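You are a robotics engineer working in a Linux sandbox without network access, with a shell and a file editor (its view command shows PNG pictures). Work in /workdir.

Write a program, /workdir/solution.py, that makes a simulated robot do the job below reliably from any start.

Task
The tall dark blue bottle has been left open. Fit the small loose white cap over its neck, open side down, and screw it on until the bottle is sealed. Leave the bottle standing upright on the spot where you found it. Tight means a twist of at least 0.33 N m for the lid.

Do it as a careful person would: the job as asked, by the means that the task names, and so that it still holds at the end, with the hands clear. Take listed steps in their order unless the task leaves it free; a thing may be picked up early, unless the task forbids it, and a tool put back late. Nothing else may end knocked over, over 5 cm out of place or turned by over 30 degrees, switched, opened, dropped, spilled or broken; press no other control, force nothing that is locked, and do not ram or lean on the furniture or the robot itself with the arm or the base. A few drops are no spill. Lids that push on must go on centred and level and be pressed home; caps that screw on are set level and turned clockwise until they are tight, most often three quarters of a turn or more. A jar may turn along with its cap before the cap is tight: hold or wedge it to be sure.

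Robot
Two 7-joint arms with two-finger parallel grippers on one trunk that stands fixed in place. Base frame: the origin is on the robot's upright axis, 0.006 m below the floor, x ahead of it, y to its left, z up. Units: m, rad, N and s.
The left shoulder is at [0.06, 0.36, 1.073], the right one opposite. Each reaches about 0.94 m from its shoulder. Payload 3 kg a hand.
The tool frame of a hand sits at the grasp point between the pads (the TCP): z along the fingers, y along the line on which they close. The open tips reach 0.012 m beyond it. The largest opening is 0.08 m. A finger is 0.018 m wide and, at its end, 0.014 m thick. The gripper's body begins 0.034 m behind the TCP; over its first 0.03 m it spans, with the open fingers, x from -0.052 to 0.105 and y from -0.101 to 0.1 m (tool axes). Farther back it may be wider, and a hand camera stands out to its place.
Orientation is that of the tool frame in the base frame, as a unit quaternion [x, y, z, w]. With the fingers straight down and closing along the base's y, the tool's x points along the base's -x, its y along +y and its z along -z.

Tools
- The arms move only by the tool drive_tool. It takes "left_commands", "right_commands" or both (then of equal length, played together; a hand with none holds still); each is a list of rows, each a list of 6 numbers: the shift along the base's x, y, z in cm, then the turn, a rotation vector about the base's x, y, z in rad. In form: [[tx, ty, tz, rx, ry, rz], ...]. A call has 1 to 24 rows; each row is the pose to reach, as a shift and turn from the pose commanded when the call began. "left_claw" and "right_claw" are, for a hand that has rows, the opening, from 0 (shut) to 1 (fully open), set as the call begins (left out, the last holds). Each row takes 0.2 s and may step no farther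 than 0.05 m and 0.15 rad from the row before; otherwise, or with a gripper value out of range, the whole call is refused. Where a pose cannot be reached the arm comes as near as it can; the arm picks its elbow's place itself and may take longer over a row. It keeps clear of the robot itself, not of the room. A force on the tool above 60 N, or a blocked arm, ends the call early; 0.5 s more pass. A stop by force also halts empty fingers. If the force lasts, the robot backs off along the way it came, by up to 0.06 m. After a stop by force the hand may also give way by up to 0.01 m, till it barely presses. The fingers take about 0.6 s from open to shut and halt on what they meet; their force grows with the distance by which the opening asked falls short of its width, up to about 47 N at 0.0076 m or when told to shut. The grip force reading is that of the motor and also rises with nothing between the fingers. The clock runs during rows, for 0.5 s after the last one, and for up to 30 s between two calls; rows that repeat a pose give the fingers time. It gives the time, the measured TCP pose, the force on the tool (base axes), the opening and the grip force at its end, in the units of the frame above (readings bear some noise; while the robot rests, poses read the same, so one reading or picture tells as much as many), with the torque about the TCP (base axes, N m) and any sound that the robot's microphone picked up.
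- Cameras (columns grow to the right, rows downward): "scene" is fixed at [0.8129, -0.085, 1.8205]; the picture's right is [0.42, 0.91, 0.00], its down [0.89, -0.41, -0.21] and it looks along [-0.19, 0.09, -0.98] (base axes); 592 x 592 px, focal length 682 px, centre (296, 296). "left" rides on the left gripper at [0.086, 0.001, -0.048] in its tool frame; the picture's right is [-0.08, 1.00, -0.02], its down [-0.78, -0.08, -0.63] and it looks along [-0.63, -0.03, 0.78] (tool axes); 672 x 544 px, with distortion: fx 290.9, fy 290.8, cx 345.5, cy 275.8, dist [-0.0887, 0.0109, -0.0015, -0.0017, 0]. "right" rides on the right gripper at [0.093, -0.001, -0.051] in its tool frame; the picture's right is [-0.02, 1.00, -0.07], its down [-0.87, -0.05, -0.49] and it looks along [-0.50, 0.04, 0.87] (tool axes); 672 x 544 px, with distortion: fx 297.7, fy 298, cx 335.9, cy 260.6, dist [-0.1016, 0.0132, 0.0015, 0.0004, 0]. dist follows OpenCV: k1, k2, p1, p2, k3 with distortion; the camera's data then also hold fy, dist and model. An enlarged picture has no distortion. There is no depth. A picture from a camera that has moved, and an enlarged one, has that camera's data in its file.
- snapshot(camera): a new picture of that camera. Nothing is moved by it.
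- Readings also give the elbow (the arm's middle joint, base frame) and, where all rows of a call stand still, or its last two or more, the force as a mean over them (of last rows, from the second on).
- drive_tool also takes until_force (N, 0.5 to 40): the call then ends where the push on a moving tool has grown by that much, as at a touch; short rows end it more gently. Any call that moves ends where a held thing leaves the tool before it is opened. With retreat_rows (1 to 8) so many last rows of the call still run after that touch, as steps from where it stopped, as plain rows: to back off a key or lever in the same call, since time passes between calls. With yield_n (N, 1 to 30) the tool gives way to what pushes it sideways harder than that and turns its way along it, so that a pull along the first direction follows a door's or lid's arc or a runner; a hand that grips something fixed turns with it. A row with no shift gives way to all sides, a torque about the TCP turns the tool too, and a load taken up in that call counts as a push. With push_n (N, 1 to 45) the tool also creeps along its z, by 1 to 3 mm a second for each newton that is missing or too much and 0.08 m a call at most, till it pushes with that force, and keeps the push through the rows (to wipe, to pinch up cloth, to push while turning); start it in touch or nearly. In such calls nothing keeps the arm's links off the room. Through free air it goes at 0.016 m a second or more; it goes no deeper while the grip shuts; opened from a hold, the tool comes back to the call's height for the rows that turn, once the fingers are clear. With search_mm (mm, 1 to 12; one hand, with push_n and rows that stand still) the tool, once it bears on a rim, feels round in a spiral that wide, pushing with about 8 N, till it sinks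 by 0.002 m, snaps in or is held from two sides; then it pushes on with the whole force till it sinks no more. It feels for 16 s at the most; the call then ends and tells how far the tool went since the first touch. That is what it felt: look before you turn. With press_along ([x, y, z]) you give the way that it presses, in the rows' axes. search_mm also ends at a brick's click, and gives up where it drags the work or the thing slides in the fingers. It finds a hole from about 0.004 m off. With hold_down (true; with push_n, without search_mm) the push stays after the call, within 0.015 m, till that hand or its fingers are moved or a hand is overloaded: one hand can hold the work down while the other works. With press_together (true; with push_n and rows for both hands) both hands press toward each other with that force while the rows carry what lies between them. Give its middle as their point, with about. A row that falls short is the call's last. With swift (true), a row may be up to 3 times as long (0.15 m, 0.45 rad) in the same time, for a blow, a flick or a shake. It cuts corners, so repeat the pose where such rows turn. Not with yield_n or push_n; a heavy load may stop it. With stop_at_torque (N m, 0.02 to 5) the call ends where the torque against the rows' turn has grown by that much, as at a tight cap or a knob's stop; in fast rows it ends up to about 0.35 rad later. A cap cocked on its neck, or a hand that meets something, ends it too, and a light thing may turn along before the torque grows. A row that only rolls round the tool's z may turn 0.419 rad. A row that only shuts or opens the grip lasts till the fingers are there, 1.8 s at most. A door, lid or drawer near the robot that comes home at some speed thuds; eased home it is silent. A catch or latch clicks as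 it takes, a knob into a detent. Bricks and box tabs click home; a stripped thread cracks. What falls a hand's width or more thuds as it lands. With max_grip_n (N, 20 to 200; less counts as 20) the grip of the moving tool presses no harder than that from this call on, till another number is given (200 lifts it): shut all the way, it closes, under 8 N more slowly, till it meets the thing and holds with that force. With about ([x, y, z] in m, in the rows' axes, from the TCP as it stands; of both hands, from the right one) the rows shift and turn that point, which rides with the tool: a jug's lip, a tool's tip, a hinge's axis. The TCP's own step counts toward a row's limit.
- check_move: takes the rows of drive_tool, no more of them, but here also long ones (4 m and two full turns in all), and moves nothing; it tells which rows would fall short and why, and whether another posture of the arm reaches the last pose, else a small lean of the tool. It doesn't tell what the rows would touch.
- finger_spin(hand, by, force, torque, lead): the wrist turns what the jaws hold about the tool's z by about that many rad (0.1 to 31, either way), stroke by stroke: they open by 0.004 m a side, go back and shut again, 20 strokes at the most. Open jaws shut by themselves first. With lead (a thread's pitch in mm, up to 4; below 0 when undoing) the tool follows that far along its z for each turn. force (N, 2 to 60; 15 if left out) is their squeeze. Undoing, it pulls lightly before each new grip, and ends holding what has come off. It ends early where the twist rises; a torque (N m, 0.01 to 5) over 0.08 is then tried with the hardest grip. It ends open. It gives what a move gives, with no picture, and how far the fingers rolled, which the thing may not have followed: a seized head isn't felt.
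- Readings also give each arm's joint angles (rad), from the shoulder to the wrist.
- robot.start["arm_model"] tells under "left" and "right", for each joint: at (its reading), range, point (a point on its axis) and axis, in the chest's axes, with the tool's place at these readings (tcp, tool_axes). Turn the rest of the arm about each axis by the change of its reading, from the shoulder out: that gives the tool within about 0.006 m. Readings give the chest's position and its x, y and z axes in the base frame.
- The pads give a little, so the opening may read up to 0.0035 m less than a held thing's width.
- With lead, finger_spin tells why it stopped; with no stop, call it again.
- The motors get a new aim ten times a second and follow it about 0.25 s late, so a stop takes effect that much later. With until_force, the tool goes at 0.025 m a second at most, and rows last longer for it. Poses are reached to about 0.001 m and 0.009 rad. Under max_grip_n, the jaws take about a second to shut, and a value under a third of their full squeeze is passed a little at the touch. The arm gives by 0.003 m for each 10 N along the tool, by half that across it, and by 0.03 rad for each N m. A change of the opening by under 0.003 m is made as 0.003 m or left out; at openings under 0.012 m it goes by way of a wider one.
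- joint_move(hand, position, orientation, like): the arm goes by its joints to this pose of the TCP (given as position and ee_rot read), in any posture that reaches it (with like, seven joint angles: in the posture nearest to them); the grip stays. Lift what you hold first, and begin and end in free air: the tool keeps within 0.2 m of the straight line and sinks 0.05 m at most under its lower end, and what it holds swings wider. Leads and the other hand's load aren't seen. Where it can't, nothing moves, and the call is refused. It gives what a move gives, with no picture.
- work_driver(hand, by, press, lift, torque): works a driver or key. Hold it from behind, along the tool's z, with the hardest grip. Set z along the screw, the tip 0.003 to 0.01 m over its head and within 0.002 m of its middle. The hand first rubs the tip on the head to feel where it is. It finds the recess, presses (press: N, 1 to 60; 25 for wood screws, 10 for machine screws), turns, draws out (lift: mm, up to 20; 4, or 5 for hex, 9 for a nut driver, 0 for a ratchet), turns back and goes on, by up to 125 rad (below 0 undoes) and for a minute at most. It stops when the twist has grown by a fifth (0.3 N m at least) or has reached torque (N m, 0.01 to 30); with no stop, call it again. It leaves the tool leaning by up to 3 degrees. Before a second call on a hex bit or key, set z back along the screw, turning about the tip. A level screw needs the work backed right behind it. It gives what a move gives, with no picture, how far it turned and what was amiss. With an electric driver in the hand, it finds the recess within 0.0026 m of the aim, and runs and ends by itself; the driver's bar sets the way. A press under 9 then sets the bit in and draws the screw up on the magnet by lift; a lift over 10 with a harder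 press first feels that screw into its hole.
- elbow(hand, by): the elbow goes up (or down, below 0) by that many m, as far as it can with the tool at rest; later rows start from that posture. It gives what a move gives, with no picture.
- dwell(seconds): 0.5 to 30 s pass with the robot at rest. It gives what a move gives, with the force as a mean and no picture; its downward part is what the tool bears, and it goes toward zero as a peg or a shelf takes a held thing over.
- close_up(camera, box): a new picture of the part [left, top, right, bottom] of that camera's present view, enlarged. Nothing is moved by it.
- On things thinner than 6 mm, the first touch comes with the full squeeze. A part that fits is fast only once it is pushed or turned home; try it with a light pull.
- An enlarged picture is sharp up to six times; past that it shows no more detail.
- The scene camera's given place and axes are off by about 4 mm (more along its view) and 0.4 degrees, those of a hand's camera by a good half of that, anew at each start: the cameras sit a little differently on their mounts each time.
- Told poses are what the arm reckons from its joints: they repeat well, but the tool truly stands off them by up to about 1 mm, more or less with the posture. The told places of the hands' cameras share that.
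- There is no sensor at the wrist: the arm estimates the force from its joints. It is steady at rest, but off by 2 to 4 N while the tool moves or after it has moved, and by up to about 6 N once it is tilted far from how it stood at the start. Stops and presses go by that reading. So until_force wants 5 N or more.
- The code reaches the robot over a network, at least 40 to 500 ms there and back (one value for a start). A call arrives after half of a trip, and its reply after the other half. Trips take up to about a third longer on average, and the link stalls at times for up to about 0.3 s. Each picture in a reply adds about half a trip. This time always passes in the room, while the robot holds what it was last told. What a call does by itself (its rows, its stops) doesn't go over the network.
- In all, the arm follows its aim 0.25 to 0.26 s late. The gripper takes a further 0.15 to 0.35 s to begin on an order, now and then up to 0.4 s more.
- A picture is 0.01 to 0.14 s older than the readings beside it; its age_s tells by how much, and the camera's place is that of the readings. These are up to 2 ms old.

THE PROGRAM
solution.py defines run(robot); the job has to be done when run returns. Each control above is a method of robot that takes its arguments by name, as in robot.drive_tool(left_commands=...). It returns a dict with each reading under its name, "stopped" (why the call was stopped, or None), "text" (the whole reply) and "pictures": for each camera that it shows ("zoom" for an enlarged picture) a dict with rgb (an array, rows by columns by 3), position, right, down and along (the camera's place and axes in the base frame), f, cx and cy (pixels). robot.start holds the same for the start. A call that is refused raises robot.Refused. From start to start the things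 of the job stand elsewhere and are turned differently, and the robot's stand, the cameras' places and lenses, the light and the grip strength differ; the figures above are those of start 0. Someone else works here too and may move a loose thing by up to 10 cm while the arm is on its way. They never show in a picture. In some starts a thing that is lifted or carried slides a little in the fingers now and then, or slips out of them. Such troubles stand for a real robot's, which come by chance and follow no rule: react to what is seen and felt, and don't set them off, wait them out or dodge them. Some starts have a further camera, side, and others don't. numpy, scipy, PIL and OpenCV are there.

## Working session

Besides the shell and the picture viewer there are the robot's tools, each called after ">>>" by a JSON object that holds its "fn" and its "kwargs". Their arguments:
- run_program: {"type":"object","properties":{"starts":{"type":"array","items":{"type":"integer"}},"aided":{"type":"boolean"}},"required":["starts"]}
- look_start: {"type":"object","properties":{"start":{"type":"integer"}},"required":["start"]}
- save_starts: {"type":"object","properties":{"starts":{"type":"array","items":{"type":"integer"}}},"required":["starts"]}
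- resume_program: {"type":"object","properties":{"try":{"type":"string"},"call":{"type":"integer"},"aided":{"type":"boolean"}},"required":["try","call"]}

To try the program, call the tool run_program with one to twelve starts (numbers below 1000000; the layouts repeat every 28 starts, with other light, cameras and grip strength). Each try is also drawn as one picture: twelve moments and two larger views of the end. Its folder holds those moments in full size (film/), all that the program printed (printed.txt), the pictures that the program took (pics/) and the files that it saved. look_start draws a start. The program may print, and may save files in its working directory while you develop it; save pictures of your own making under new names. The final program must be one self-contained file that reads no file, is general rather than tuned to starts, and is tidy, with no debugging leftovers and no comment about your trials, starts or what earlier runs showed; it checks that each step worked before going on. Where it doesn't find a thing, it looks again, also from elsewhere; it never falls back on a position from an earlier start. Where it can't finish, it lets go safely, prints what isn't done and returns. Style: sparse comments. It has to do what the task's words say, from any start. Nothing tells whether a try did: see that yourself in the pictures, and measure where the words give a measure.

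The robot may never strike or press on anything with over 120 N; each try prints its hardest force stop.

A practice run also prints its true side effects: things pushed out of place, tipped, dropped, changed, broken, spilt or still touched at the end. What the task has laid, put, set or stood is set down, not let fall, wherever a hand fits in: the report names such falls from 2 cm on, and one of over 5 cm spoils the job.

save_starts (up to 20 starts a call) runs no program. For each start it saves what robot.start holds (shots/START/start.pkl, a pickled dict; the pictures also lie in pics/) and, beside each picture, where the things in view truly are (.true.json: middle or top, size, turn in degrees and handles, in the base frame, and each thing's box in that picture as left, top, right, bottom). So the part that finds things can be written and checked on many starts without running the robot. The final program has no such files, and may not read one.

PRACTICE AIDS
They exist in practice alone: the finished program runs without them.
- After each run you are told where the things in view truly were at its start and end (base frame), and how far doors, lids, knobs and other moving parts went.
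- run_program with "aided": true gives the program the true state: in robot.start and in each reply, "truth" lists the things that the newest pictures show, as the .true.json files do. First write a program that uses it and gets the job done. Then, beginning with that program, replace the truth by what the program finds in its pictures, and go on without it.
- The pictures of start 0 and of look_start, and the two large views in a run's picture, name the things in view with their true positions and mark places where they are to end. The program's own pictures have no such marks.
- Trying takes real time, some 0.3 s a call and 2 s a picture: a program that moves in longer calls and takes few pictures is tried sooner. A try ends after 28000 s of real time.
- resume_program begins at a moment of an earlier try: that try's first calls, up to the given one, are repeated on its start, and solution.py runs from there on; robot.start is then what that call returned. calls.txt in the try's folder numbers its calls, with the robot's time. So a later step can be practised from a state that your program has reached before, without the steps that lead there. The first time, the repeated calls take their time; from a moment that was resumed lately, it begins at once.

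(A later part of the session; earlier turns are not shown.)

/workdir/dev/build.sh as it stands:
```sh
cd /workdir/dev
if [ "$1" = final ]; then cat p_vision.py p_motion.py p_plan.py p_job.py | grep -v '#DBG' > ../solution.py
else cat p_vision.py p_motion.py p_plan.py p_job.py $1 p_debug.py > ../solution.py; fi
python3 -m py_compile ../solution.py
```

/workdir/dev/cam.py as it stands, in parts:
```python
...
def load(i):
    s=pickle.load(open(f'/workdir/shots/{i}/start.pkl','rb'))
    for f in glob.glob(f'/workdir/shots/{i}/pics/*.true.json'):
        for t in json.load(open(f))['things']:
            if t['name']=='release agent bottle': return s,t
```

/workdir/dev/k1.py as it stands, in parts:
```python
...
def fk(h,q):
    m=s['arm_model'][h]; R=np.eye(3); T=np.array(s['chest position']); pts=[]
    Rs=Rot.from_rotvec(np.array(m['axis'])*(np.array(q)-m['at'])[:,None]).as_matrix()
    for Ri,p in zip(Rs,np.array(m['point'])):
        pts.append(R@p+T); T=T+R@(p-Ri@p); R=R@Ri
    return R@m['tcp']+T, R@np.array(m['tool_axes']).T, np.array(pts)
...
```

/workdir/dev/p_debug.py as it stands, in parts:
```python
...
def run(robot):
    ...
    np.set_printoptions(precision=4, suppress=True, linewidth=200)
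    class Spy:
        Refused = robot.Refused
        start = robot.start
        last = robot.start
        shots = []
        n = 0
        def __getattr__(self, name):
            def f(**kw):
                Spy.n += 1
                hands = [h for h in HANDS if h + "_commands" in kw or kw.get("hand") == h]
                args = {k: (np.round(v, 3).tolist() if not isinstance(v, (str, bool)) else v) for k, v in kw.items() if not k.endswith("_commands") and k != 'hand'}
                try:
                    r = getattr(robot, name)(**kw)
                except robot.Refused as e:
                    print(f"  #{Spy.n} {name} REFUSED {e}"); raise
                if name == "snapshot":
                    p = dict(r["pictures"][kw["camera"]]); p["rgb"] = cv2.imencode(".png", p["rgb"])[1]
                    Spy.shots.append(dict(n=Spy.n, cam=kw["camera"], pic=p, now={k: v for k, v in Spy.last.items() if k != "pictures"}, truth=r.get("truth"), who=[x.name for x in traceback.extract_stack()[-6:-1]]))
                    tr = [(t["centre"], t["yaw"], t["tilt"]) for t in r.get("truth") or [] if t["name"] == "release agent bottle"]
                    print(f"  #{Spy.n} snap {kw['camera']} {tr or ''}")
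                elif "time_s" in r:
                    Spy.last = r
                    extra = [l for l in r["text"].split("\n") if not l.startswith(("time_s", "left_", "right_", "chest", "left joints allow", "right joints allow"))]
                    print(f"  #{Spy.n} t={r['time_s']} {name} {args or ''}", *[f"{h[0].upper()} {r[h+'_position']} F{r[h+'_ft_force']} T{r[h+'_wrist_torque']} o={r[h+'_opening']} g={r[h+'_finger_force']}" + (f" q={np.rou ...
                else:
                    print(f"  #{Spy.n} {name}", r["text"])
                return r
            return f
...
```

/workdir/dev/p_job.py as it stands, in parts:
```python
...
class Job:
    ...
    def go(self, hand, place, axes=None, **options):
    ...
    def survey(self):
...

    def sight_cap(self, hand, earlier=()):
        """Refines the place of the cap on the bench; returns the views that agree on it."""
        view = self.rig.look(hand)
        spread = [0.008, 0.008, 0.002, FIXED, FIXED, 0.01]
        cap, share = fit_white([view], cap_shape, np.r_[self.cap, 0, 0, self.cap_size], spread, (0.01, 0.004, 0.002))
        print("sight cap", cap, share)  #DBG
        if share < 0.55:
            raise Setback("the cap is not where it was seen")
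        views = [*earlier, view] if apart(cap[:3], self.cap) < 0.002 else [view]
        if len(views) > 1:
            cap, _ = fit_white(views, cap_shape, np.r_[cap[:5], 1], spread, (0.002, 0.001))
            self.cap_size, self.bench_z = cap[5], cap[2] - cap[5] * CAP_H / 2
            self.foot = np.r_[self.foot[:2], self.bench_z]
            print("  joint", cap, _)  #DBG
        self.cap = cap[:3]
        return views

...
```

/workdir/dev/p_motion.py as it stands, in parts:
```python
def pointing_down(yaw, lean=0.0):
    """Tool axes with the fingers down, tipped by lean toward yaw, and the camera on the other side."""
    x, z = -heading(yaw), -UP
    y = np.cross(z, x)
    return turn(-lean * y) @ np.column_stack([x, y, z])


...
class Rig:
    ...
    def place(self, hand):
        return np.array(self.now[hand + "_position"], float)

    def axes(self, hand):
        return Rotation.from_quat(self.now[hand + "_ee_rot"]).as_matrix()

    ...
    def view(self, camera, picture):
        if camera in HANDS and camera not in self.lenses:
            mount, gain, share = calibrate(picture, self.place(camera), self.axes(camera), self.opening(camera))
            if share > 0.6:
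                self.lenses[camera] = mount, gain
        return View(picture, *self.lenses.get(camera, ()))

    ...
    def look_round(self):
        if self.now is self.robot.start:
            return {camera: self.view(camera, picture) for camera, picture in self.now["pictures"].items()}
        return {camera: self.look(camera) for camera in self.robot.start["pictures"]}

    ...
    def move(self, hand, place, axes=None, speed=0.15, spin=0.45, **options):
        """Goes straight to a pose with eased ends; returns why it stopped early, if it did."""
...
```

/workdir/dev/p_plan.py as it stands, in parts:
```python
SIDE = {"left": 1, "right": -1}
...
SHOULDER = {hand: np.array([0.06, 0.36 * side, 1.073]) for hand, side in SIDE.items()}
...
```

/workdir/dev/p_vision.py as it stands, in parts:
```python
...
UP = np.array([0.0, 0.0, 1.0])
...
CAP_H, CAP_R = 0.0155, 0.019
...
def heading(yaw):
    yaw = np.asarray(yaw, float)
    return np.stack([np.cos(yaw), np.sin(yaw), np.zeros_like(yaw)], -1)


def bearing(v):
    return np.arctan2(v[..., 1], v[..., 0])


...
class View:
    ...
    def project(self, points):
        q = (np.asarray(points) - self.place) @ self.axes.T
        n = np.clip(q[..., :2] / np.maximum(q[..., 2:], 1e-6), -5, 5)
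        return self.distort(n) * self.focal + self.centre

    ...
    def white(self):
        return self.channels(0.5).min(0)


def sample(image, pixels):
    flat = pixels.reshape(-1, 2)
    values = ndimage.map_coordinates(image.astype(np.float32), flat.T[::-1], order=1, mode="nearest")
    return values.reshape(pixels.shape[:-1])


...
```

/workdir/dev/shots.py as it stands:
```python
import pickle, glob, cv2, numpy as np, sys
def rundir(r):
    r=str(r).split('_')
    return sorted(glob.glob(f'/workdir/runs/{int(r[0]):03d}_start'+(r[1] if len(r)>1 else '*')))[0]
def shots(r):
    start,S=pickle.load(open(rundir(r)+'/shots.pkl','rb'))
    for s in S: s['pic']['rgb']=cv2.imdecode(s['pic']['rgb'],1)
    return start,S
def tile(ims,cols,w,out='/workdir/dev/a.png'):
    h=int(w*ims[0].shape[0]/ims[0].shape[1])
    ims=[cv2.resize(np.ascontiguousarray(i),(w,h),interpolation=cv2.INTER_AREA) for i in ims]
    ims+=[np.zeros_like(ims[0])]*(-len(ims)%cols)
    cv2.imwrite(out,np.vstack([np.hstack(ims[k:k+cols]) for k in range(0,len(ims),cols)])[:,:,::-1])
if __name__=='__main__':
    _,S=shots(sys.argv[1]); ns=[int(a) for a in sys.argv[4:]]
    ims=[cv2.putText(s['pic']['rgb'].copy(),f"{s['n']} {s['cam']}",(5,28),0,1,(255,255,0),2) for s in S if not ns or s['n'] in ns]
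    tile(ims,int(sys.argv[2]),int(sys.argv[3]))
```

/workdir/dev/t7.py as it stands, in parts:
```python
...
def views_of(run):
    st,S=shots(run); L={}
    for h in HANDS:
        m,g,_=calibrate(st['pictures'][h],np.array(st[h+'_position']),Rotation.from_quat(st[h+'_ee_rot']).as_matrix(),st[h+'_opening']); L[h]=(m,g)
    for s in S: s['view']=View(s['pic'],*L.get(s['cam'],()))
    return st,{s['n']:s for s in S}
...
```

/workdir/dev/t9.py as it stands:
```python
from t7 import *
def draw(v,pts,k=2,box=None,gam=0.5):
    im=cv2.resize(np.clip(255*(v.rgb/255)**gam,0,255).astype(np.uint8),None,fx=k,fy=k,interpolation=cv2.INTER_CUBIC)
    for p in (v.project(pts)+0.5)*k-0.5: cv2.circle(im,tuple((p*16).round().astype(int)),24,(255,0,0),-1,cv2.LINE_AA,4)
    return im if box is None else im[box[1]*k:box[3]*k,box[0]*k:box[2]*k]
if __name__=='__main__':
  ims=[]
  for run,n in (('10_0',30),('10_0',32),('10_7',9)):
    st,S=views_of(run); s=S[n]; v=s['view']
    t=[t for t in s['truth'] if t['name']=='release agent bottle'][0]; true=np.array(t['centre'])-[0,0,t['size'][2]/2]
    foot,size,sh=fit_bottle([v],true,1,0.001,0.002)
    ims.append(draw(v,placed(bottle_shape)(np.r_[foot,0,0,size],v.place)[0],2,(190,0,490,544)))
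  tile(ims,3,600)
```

>>> {"fn": "run_program", "kwargs": {"starts": [1,10,11,12,14,15,16,17,18,20,21,22], "aided": true}}

```text
start 1: the program ran to its end; ended at 2342 s after 1181 calls; force stops 0; side effects: thinner bottle was pushed out of place; picture: runs/012_start1/film.png
truly, at the start (base frame, m): release agent bottle middle [0.866, 0.015, 0.877], turned 136.0 degrees
truly, at the end (base frame, m): release agent bottle middle [0.68, 0.057, 0.877], turned 132.0 degrees
 4
sunk 0.0003 5
sunk -0.0002 6
sunk -0.0001 7
sunk 0.0001 8
sunk -0.0002 9
sunk 0.0004 10
sunk 0.0 11
sunk 0.0 12
sunk -0.0002 13
Setback: the cap does not go over the neck
Setback: the right hand did not get there: stopped in row 12 (right hand): the held thing left the tool; the commanded pose is now the measured one
sunk -0.0009 2
sunk -0.0001 3
sunk 0.0001 4
sunk 0.0 5
sunk -0.0001 6
sunk 0.0003 7
sunk -0.0003 8
sunk 0.0003 9
sunk -0.0001 10
sunk 0.0001 11
sunk -0.0001 12
sunk -0.0002 13
Setback: the cap does not go over the neck
Setback: the right hand did not get there: stopped in row 13 (right hand): the held thing left the tool; the commanded pose is now the measured one
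Setback: the right hand did not get there: stopped in row 15 (right hand): the held thing left the tool; the commanded pose is now the measured one
Setback: the right hand did not get there: stopped in row 6 (right hand): the held thing left the tool; the commanded pose is now the measured one
sunk -0.0014 1
sunk 0.0 2
sunk 0.0001 3
sunk 0.0001 4
sunk -0.0001 5
sunk 0.0 6
sunk -0.0001 7
sunk 0.0001 8
sunk 0.0001 9
sunk 0.0001 10
sunk -0.0019 11
sunk 0.0001 12
sunk 0.0 13
Setback: the cap does not go over the neck
sunk -0.0007 2
sunk -0.0003 3
sunk 0.0 4
sunk 0.0002 5
sunk -0.0001 6
sunk 0.0003 7
sunk -0.0003 8
sunk 0.0003 9
sunk -0.0001 10
sunk 0.0004 11
sunk -0.0002 12
sunk 0.0 13
Setback: the cap does not go over the neck
sunk -0.0012 3
sunk 0.0001 4
sunk 0.0 5
sunk 0.0002 6
sunk 0.0 7
sunk -0.0001 8
sunk 0.0001 9
sunk 0.0002 10
sunk -0.0002 11
sunk 0.0 12
sunk 0.0001 13
Setback: the cap does not go over the neck
sunk -0.0005 1
sunk -0.0006 2
sunk 0.0003 3
sunk 0.0 4
sunk 0.0 5
sunk -0.0002 6
sunk 0.0003 7
sunk 0.0 8
sunk -0.0001 9
sunk -0.0001 10
sunk 0.0001 11
sunk 0.0002 12
sunk -0.0004 13
Setback: the cap does not go over the neck
Setback: the right hand did not get there: stopped in row 13 (right hand): the held thing left the tool; the commanded pose is now the measured one
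sunk -0.0009 1
sunk -0.0002 2
sunk 0.0001 3
sunk 0.0001 4
sunk -0.0001 5
sunk 0.0001 6
sunk 0.0 7
sunk 0.0 8
sunk -0.0001 9
sunk -0.0001 10
sunk 0.0001 11
sunk -0.0001 12
sunk 0.0003 13
Setback: the cap does not go over the neck
sunk -0.001 1
sunk 0.0001 2
sunk -0.0001 3
sunk -0.0001 4
sunk 0.0001 5
sunk 0.0001 6
sunk 0.0002 7
sunk -0.0002 8
sunk -0.0004 9
sunk 0.0003 10
sunk 0.0001 11
sunk 0.0001 12
sunk -0.0002 13
Setback: the cap does not go over the neck
Not done: the bottle is not sealed.
cpu 62.8

start 10: the program ran to its end; ended at 289 s after 127 calls; force stops 0; side effects: none; picture: runs/012_start10/film.png
truly, at the start (base frame, m): release agent bottle middle [0.826, -0.122, 0.868], turned 32.0 degrees
truly, at the end (base frame, m): release agent bottle middle [0.827, -0.122, 0.868], turned 32.0 degrees
sunk 0.0091 3
NOTE stroke 200 [0.12 0.34 0.53 0.66] idle -0.1
NOTE depth 11.6 lean 0.4
Done: the cap is tight and the bottle stands where it was found.
cpu 10.1

start 11: the program ran to its end; ended at 219 s after 123 calls; force stops 0; side effects: none; picture: runs/012_start11/film.png
truly, at the start (base frame, m): release agent bottle middle [0.84, -0.004, 0.872], turned -51.0 degrees
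truly, at the end (base frame, m): release agent bottle middle [0.84, -0.004, 0.872], turned -51.0 degrees
sunk 0.0088 3
NOTE stroke 200 [0.17 0.32 0.47 0.96] idle -0.03
NOTE depth 12.2 lean 0.2
Done: the cap is tight and the bottle stands where it was found.
cpu 9.1

start 12: the program ran to its end; ended at 434 s after 247 calls; force stops 0; side effects: none; picture: runs/012_start12/film.png
truly, at the start (base frame, m): release agent bottle middle [0.814, -0.017, 0.868], turned -151.0 degrees
truly, at the end (base frame, m): release agent bottle middle [0.816, -0.018, 0.868], turned -148.0 degrees
NOTE carry stopped in row 13 ( .. the force on the tool changed by as much as was asked; the commanded pose now lies on the row's line, as far along as the tool got
Setback: the right hand did not get there: stopped in row 1 (right hand): the held thing left the tool; the commanded pose is now the measured one
Setback: the right hand did not get there: stopped in row 7 (right hand): the held thing left the tool; the commanded pose is now the measured one
sunk 0.0089 1
NOTE stroke 200 [0.16 0.42 0.56 0.6  0.65] idle 0.3
NOTE depth 12.4 lean 0.4
NOTE carry stopped in row 7 (l .. the force on the tool changed by as much as was asked; the commanded pose now lies on the row's line, as far along as the tool got
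Done: the cap is tight and the bottle stands where it was found.
cpu 18.0

start 14: the program ran to its end; ended at 298 s after 165 calls; force stops 0; side effects: none; picture: runs/012_start14/film.png
truly, at the start (base frame, m): release agent bottle middle [0.774, -0.095, 0.87], turned 165.0 degrees
truly, at the end (base frame, m): release agent bottle middle [0.773, -0.094, 0.87], turned 169.0 degrees
Setback: the left hand did not get there: stopped in row 6 (left hand): the held thing left the tool; the commanded pose is now the measured one
sunk 0.0089 1
NOTE stroke 200 [0.23 0.51 0.7 ] idle 0.09
NOTE depth 12.6 lean 0.2
Done: the cap is tight and the bottle stands where it was found.
cpu 11.7

start 15: the program ran to its end; ended at 243 s after 119 calls; force stops 0; side effects: none; picture: runs/012_start15/film.png
truly, at the start (base frame, m): release agent bottle middle [0.832, 0.122, 0.864], turned -55.0 degrees
truly, at the end (base frame, m): release agent bottle middle [0.832, 0.122, 0.864], turned -55.0 degrees
sunk 0.0085 1
NOTE stroke 200 [0.11 0.36 0.61 0.68] idle -0.12
NOTE depth 12.0 lean 0.4
Done: the cap is tight and the bottle stands where it was found.
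cpu 8.6

start 16: the program ran to its end; ended at 233 s after 119 calls; force stops 0; side effects: none; picture: runs/012_start16/film.png
truly, at the start (base frame, m): release agent bottle middle [0.778, 0.161, 0.864], turned -177.0 degrees
truly, at the end (base frame, m): release agent bottle middle [0.778, 0.16, 0.864], turned -177.0 degrees
sunk 0.0089 3
NOTE stroke 200 [0.14 0.39 0.68] idle -0.06
NOTE depth 12.0 lean 0.5
Done: the cap is tight and the bottle stands where it was found.
cpu 9.3

start 17: the program ran to its end; ended at 238 s after 120 calls; force stops 0; side effects: none; picture: runs/012_start17/film.png
truly, at the start (base frame, m): release agent bottle middle [0.834, -0.037, 0.864], turned 149.0 degrees
truly, at the end (base frame, m): release agent bottle middle [0.835, -0.036, 0.864], turned 150.0 degrees
sunk 0.0091 3
NOTE stroke 200 [0.2  0.38 0.63] idle -0.23
NOTE depth 12.6 lean 0.3
Done: the cap is tight and the bottle stands where it was found.
cpu 9.1

start 18: the program ran to its end; ended at 262 s after 117 calls; force stops 0; side effects: none; picture: runs/012_start18/film.png
truly, at the start (base frame, m): release agent bottle middle [0.851, 0.012, 0.865], turned -20.0 degrees
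truly, at the end (base frame, m): release agent bottle middle [0.85, 0.012, 0.865], turned -25.0 degrees
sunk 0.0083 1
NOTE stroke 200 [0.15 0.38 0.63] idle -0.06
NOTE depth 12.1 lean 0.8
Done: the cap is tight and the bottle stands where it was found.
cpu 8.8

start 20: the program ran to its end; ended at 238 s after 120 calls; force stops 0; side effects: none; picture: runs/012_start20/film.png
truly, at the start (base frame, m): release agent bottle middle [0.862, -0.093, 0.868], turned -118.0 degrees
truly, at the end (base frame, m): release agent bottle middle [0.862, -0.093, 0.868], turned -117.0 degrees
sunk 0.0096 1
NOTE stroke 200 [0.18 0.32 0.41 0.68] idle 0.0
NOTE depth 12.2 lean 0.5
Done: the cap is tight and the bottle stands where it was found.
cpu 9.8

start 21: the program ran to its end; ended at 249 s after 120 calls; force stops 0; side effects: none; picture: runs/012_start21/film.png
truly, at the start (base frame, m): release agent bottle middle [0.893, 0.053, 0.873], turned -176.0 degrees
truly, at the end (base frame, m): release agent bottle middle [0.894, 0.054, 0.873], turned -176.0 degrees
sunk 0.0089 1
NOTE stroke 200 [0.05 0.26 0.27 0.34 0.57 0.87] idle 0.08
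NOTE depth 12.6 lean 0.2
Done: the cap is tight and the bottle stands where it was found.
cpu 8.4

start 22: the program ran to its end; ended at 264 s after 133 calls; force stops 0; side effects: none; picture: runs/012_start22/film.png
truly, at the start (base frame, m): release agent bottle middle [0.676, -0.621, 0.865], turned 78.0 degrees
truly, at the end (base frame, m): release agent bottle middle [0.676, -0.621, 0.865], turned 78.0 degrees
sunk 0.0084 2
NOTE stroke 200 [0.17 0.35 0.45 0.49 0.68] idle -0.17
NOTE depth 12.0 lean 0.4
Done: the cap is tight and the bottle stands where it was found.
cpu 7.5
```

```bash
cd /workdir && for s in 1 12 14; do echo S$s; grep -E 'left the tool|^recognise' runs/012_start$s/log.txt | grep -v ^Setback | sed "s/'head pan, tilt: [^']*',\? \?//; s/ q=\[[^]]*\]//" | cut -c1-190; done; python3 - <<'E'
import sys; sys.path.insert(0,'/workdir/dev')
from shots import *
st,S=shots('12_1')
ims=[]
for s in S:
    if 'sight_cap' in s['who'] and 0.79<s['now'][s['cam']+'_position'][2]<0.82:
        ims.append(cv2.putText(s['pic']['rgb'][150:370,230:450].copy(),f"{s['n']}",(5,20),0,0.7,(255,255,0),2))
tile(ims,5,330)
E
```

```text
S1
recognise [0.8669 0.0165 0.7526] 1.0 [ 0.6898 -0.1086  0.7604] 2.9943514955279245 ('left', 'right')
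  #42 t=87.1 drive_tool  R [0.6894, -0.1101, 1.0654] F[-0.3, 0.3, -0.7] T[-0.03, 0.06, 0.15] o=0.0321 g=0.2 ['heard: thud', 'stopped in row 16 (right hand): the held thing left the tool; the
recognise [0.685  0.0557 0.7527] 1.0 [ 0.7027 -0.1893  0.7597] 3.0 ('left', 'right')
recognise [0.6829 0.054  0.7531] 1.0 [ 0.732  -0.1393  0.76  ] 3.0 ('left', 'right')
recognise [0.6836 0.0547 0.7525] 1.0 [ 0.7318 -0.1393  0.7595] 3.0 ('left', 'right')
  #344 t=683.4 drive_tool  R [0.7305, -0.1405, 1.0722] F[-0.8, 1.8, -0.7] T[-0.22, 0.07, 0.14] o=0.0267 g=0.0 ['heard: thud', 'stopped in row 12 (right hand): the held thing left the tool; t
recognise [0.6838 0.0553 0.7526] 1.0 [ 0.7637 -0.1987  0.7593] 3.0 ('left', 'right')
recognise [0.6837 0.0558 0.7529] 1.0 [ 0.731  -0.1396  0.7596] 3.0 ('left', 'right')
  #480 t=953.0 drive_tool  R [0.7293, -0.1399, 1.0188] F[-2.1, -0.2, -1.3] T[0.07, -0.19, 0.15] o=0.0231 g=0.2 ['heard: thud', 'stopped in row 13 (right hand): the held thing left the tool; 
recognise [0.6835 0.0561 0.7528] 1.0 [ 0.7298 -0.1401  0.7598] 3.0 ('left', 'right')
  #519 t=1026.4 drive_tool  R [0.7279, -0.1407, 1.0705] F[-1.4, 2.5, -1.1] T[-0.19, -0.06, -0.16] o=0.0267 g=0.1 ['heard: thud', 'stopped in row 15 (right hand): the held thing left the tool
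recognise [0.6839 0.0565 0.7525] 1.0 [ 0.7274 -0.1373  0.7595] 2.9949524255605926 ('left', 'right')
  #556 t=1095.2 drive_tool  R [0.7262, -0.1384, 0.8813] F[-0.7, 0.6, -1.9] T[0.0, -0.14, 0.08] o=0.027 g=0.1 ['stopped in row 6 (right hand): the held thing left the tool; the commanded pose
recognise [0.6837 0.0564 0.7527] 1.0 [ 0.7262 -0.1369  0.7596] 3.0 ('left', 'right')
recognise [0.6827 0.0567 0.7525] 1.0 [ 0.7312 -0.1289  0.7596] 3.0 ('left', 'right')
recognise [0.6817 0.0567 0.7529] 1.0 [ 0.7315 -0.1287  0.7599] 2.9895429699010188 ('left', 'right')
recognise [0.6818 0.057  0.7525] 1.0 [ 0.7313 -0.129   0.7594] 3.0 ('left', 'right')
  #967 t=1908.6 drive_tool  R [0.73, -0.1293, 0.8386] F[-1.9, -0.2, -1.1] T[0.19, -0.14, 0.16] o=0.0216 g=0.0 ['heard: thud', 'stopped in row 13 (right hand): the held thing left the tool; t
recognise [0.6822 0.0578 0.7527] 1.0 [ 0.7318 -0.1289  0.7596] 3.0 ('left', 'right')
recognise [0.6807 0.0588 0.7526] 1.0 [ 0.7311 -0.129   0.7596] 3.0 ('left', 'right')
S12
recognise [ 0.8115 -0.0146  0.7474] 1.0 [ 0.7294 -0.0197  0.7552] 3.4003183041556193 ('left', 'right')
recognise [0.8658 0.0515 0.7471] 0.9733333333333334 [ 0.7312 -0.0199  0.7547] 3.6995140208592927 ('left', 'right')
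recognise [0.8658 0.0516 0.746 ] 0.9733333333333334 [ 0.7776 -0.2681  0.7542] 3.3916127835834113 ('left', 'right')
  #97 t=168.3 drive_tool  R [0.7793, -0.2696, 0.786] F[-0.4, 0.0, 1.0] T[-0.11, 0.03, -0.04] o=0.0282 g=0.1 ['stopped in row 1 (right hand): the held thing left the tool; the commanded pose 
recognise [ 0.7462 -0.0662  0.7462] 1.0 [ 0.7779 -0.2684  0.7539] 3.8837796997528393 ('left', 'right')
  #138 t=237.4 drive_tool  R [0.7798, -0.2702, 0.8898] F[-1.2, -0.5, -0.3] T[-0.08, -0.1, 0.06] o=0.0282 g=0.0 ['heard: thud', 'stopped in row 7 (right hand): the held thing left the tool; t
recognise [ 0.7466 -0.0652  0.7464] 0.9866666666666667 [ 0.7611 -0.2713  0.7543] 3.620794313347588 ('left', 'right')
recognise [ 0.8139 -0.0157  0.7463] 0.8933333333333333 [0.8084 0.0082 0.7516] 0.27907382944460585 ('scene',)
S14
recognise [ 0.7753 -0.0967  0.747 ] 1.0 [ 0.6774 -0.014   0.7548] 3.0 ('left', 'right')
recognise [ 0.7769 -0.0965  0.746 ] 1.0 [0.7105 0.1793 0.7537] 3.0 ('left', 'right')
  #61 t=104.8 drive_tool  L [0.7105, 0.0785, 1.0552] F[3.5, 0.1, 1.2] T[0.12, 0.5, 0.06] o=0.0278 g=0.1 ['heard: thud', 'stopped in row 6 (left hand): the held thing left the tool; the comma
recognise [ 0.7109 -0.0124  0.7464] 1.0 [0.7168 0.0931 0.7539] 2.98880737562808 ('left', 'right')
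recognise [ 0.7765 -0.0953  0.7467] 0.92 None 0.0 ()
```

View /workdir/dev/a.png

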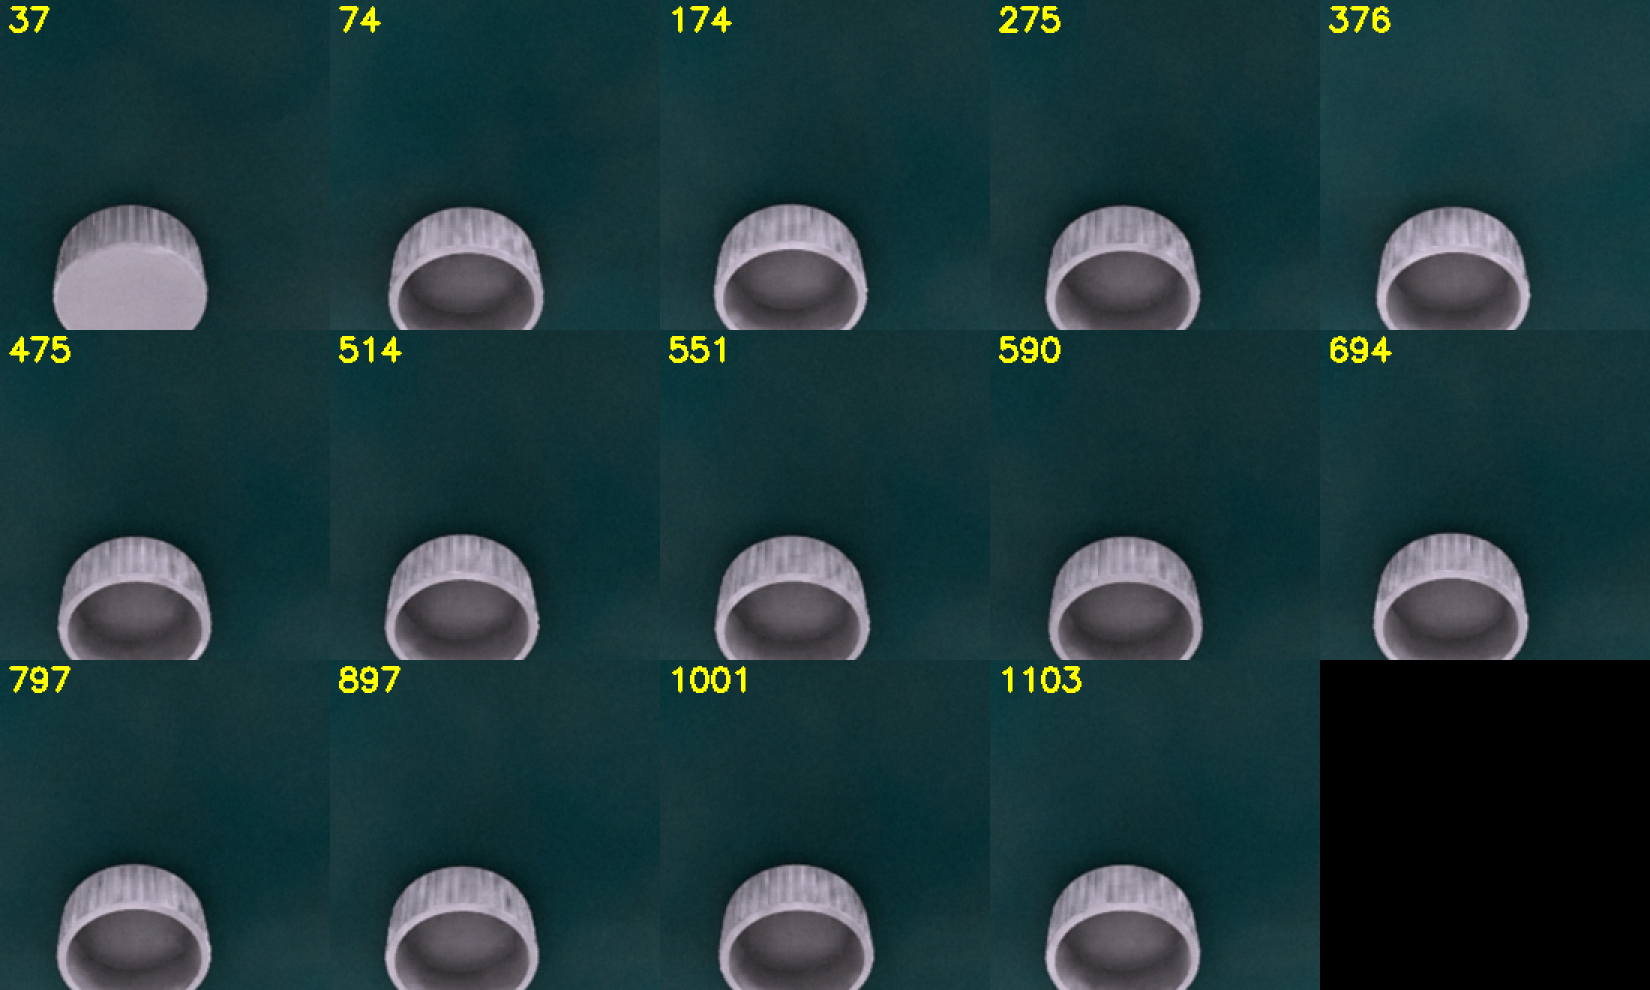

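```bash
cd /workdir && python3 - <<'E'
import sys; sys.path.insert(0,'dev'); from ed import sub
sub('p_debug.py',('''    class Spy:
        Refused = robot.Refused
        start = robot.start
        last = robot.start
''','''    first = dict(robot.start)
    if "time_s" not in first: first = dict(robot.dwell(seconds=0.5))
    if len(first.get("pictures") or ()) < 3:
        first["pictures"] = {c: robot.snapshot(camera=c)["pictures"][c] for c in ("scene", "right", "left")}
    class Spy:
        Refused = robot.Refused
        start = first
        last = first
'''))
from cam import load
st,_=load(0)
m=st['arm_model']['right']; print({k:(v if k!='joints' else [j['range'] for j in v]) for k,v in m.items()})
E
sed -n '42,60p' runs/012_start1/calls.txt | cut -c1-120
cat > dev/x6.py <<'E'

def run(robot):
    job = Job(robot); rig = job.rig; hand = "right"
    job.survey()
    spot = np.array([0.72, -0.30, job.bench_z])
    ahead = bearing(spot - SHOULDER[hand])
    yaw = ahead + SIDE[hand] * 2.0
    job.go(hand, spot + 0.3 * UP, pointing_down(yaw))
    for lean in (0, 0.3, 0.4, 0.5, 0.6, -0.7, -0.85, -1.0, -1.1, -1.2, -1.3):
        rig.move(hand, np.r_[rig.place(hand)[:2], spot[2] + 0.055])
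        rig.move(hand, spot + 0.055 * UP, pointing_down(yaw, lean))
        for _ in range(2):
            s = rig.move(hand, spot + 0.005 * UP, speed=0.012, until_force=7)
        print("NOTE", lean, round(np.arccos(-rig.axes(hand)[2, 2]), 3), rig.place(hand) - spot, np.round(rig.now[hand + "_joint angles"], 1), bool(s))
        if lean in (0.5, -1.1): rig.look_round()
    rig.move(hand, spot + 0.2 * UP)
E
sh dev/build.sh x6.py
```

```text
{'at': [0.05969, -0.41033, -0.01885, 2.13035, -0.00785, 1.41825, 0.04433], 'range': [[-2.86234, 2.86234], [-1.72788, 1.72788], [-2.86234, 2.86234], [0.10472, 3.03687], [-2.86234, 2.86234], [-0.57596, 3.12414], [-3.64774, 2.07694]], 'point': [[0.06, -0.36, 0.0], [0.06, -0.36, 0.0], [-0.0658, -0.3675, 0.2898], [0.0098, -0.3646, 0.3227], [0.4014, -0.3481, 0.3471], [0.4014, -0.3481, 0.3471], [0.4897, -0.3443, 0.2404]], 'axis': [[0.0, 0.0, 1.0], [-0.0596, 0.9982, 0.0], [-0.3981, -0.0238, 0.917], [-0.0424, 0.9991, 0.0075], [0.9879, 0.043, -0.1488], [-0.0435, 0.9991, -0.0003], [0.0032, -0.0001, -1.0]], 'slides': [False, False, False, False, False, False, False], 'tcp': [0.49, -0.3443, 0.1404], 'tool_axes': [[-1.0, 0.0009, -0.0032], [0.0009, 1.0, -0.0001], [0.0032, -0.0001, -1.0]]}
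42 87.1 s drive_tool
43 87.4 s snapshot
44 87.8 s snapshot
45 88.2 s snapshot
46 90.9 s drive_tool
47 93.8 s drive_tool
48 96.2 s drive_tool
49 99.5 s drive_tool
50 102.3 s drive_tool
51 104.3 s drive_tool
52 105.6 s drive_tool
53 110.6 s joint_move
54 112.0 s drive_tool
55 112.3 s snapshot
56 112.7 s snapshot
57 113.2 s snapshot
58 115.8 s drive_tool
59 120.7 s joint_move
60 123.0 s drive_tool
```

```bash
cd /workdir && sed -i 's/\[0.72, -0.30,/[0.72, -0.37,/' dev/x6.py && sh dev/build.sh x6.py
```

```text
(no output)
```

>>> {"fn": "resume_program", "kwargs": {"try": "012_start1", "call": 54, "aided": true}}

```text
start 1: the program ran to its end; ended at 237 s after 61 calls; force stops 0; side effects: thinner bottle was pushed out of place; picture: runs/013_start1/film.png
truly, at the start (base frame, m): release agent bottle middle [0.866, 0.015, 0.877], turned 136.0 degrees
truly, at the end (base frame, m): release agent bottle middle [0.684, 0.054, 0.877], turned 131.0 degrees
NOTE 0 0.002 [0.0008 0.0001 0.0111] [ 0.1  0.8 -0.1  1.7  0.2  0.6  1.9] True
NOTE 0.3 0.296 [-0.0003 -0.0001  0.0134] [ 0.5  1.  -0.6  1.6  0.3  0.9  1.9] True
NOTE 0.4 0.403 [-0.0001  0.      0.0137] [ 0.6  1.  -0.7  1.5  0.3  1.   2. ] True
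NOTE 0.5 0.499 [-0.0004  0.0001  0.0141] [ 0.7  1.1 -0.8  1.5  0.3  1.   2. ] True
NOTE 0.6 0.603 [ 0.0003 -0.0002  0.0141] [ 0.7  1.2 -0.8  1.4  0.3  1.1  2. ] True
NOTE -0.7 0.699 [-0.0005  0.0002  0.0143] [ 0.1  0.8 -0.2  1.8  1.3  0.8  0.9] True
NOTE -0.85 0.849 [-0.0005 -0.0004  0.014 ] [-0.   0.8 -0.2  1.8  1.4  0.9  0.8] True
NOTE -1.0 0.996 [ 0.0001 -0.0001  0.0184] [-0.1  0.8 -0.1  1.7  1.5  1.   0.7] True
NOTE -1.1 1.099 [ 0.0001 -0.0001  0.0251] [-0.2  0.9 -0.1  1.7  1.5  1.1  0.6] True
NOTE -1.2 1.192 [ 0.0002 -0.0001  0.0309] [-0.2  0.9 -0.1  1.7  1.6  1.2  0.6] True
NOTE -1.3 1.298 [-0.0005 -0.0002  0.0373] [-0.3  0.9 -0.   1.7  1.6  1.3  0.5] True
cpu 1.7
```

```bash
cd /workdir/dev && cat > t12.py <<'E'
from t9 import *
import re,glob,os
def hollow(view,cap):
    ring=heading(np.linspace(0,2*np.pi,24,endpoint=False))
    rim,inside=(np.median(sample(view.white(),view.project(cap+CAP_H/2*UP+r*CAP_R*ring))) for r in (0.93,0.6))
    return inside/rim
for d in sorted(glob.glob('/workdir/runs/01[12]_*')):
    run=os.path.basename(d).replace('start','')
    st,S=views_of(run); log=open(d+'/log.txt').read()
    o=[]
    for n,c,sh in re.findall(r'#(\d+) snap [^\n]*\nsight cap \[(.*?)\] (\S+)',log)[:12]:
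        c=np.array([float(x) for x in c.split()]); o.append(f"{hollow(S[int(n)]['view'],c[:3]):.2f}/{float(sh):.2f}")
    print(run,*o); del S
E
sed -i "s/for s in S: s\['view'\]=View(s\['pic'\],\*L.get(s\['cam'\],()))/S=S[:90]\n    for s in S: s['view']=View(s['pic'],*L.get(s['cam'],()))/" t7.py; python3 t12.py; cat t6.py
```

```text
011_1 1.05/0.96 0.99/0.94 1.00/1.00 0.98/0.98
011_13 1.16/0.98 1.06/0.96 1.03/0.94 1.00/0.98
011_3 1.03/0.94 0.98/0.98 0.99/0.98 0.94/1.00 1.04/0.88 1.03/1.00 1.01/0.94 0.97/1.00 1.03/0.92 1.01/1.00 0.98/0.96 0.95/0.96
011_6 1.04/0.92 1.01/0.92 0.98/0.96 1.01/0.96
011_8 1.20/0.90 1.11/0.92 1.06/0.96 1.03/0.98 1.17/0.88 1.09/0.92 1.03/0.92 1.00/0.98
011_9 1.10/0.96 1.06/0.98 1.01/0.98 0.97/0.98 1.12/0.94 1.08/0.98 1.04/1.00 0.98/1.00
012_1 1.04/1.00 1.00/0.96 0.99/0.98 0.97/0.98 0.55/0.98 0.42/0.98 0.43/1.00 0.44/0.90 0.50/0.94 0.42/0.94 0.45/1.00 0.46/0.98
012_10 1.15/0.94 1.12/0.98 1.06/0.94 0.99/1.00 1.11/0.92 1.08/0.94 1.03/0.92 1.02/0.96
012_11 1.06/0.94 1.02/0.98 0.98/1.00 0.93/0.98 1.05/0.92 1.00/0.98 0.99/1.00 0.90/0.96
012_12 1.08/0.94 1.02/0.92 0.95/0.98 0.91/0.98 1.07/0.96 1.01/0.96 1.00/0.96 0.97/0.94 1.07/0.90 0.98/0.98 1.00/1.00 0.95/1.00
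012_14 1.04/1.00 1.00/0.98 1.00/0.98 0.95/1.00 1.03/0.92 1.01/0.94 1.00/0.96 1.01/1.00 1.04/0.96 1.00/0.96 1.00/1.00 0.98/1.00
012_15 1.08/0.92 1.03/0.94 0.98/1.00 0.97/1.00 1.08/1.00 1.02/1.00 0.98/0.98 0.98/0.98
012_16 1.11/0.94 1.04/1.00 1.02/0.96 1.00/0.98 1.07/0.92 1.02/0.98 0.97/0.98 0.96/0.96
012_17 1.04/0.96 1.02/0.98 1.01/0.94 0.90/0.98 1.06/0.92 1.02/0.96 1.00/1.00 0.99/1.00
012_18 1.01/0.96 0.99/1.00 0.97/1.00 0.97/1.00 1.03/0.98 0.99/1.00 0.99/1.00 0.94/1.00
012_20 1.05/0.96 1.01/0.96 1.00/1.00 0.96/1.00 1.06/0.90 1.01/0.98 1.00/1.00 1.01/1.00
012_21 1.06/0.94 1.01/0.98 0.95/1.00 0.90/0.98 1.05/0.96 1.00/0.96 1.02/1.00 0.95/0.98
012_22 1.10/0.96 1.02/0.94 0.99/0.98 0.98/1.00
import pickle,time,collections
exec(open('p_vision.py').read()+open('p_motion.py').read()+open('p_plan.py').read())
np.set_printoptions(precision=2,suppress=True)
rng=np.random.default_rng(0); cnt=collections.Counter()
def sim(foot,cap,B):
    o=[]
    for k in range(6):
        p=plan_work(B,foot,cap); W=p.work_spot; C=p.capper
        if p.side_spot is not None: foot=p.side_spot+np.r_[rng.normal(0,.002,2),0]; o.append(f'bottle aside {foot[:2]}')
        elif p.cap_spot is not None: o.append(f'shift cap {apart(cap,p.cap_spot):.2f}'); cap=p.cap_spot+np.r_[rng.normal(0,.002,2),0]
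        else: o.append(f'cap by {C[0]} mover {p.mover[0]} W{W[:2]} travel {apart(W,foot):.2f} edge {B.margin(W):.2f}'); break
    return o
for i,(foot,cap,B) in pickle.load(open('layouts.pkl','rb')).items():
    if i>27: break
    print(i,'; '.join(sim(foot,cap,B)))
    for k in range(10):
        c=cap+heading(rng.uniform(0,7))*rng.uniform(0,.25)
        if apart(c,foot)<0.056 or B.margin(c)<0.02: continue
        try: cnt[''.join(x[0] for x in sim(foot,c,B))]+=1
        except Setback: cnt['fail %.2f'%min(apart(c,SHOULDER[h]) for h in HANDS)]+=1
print(cnt)
```

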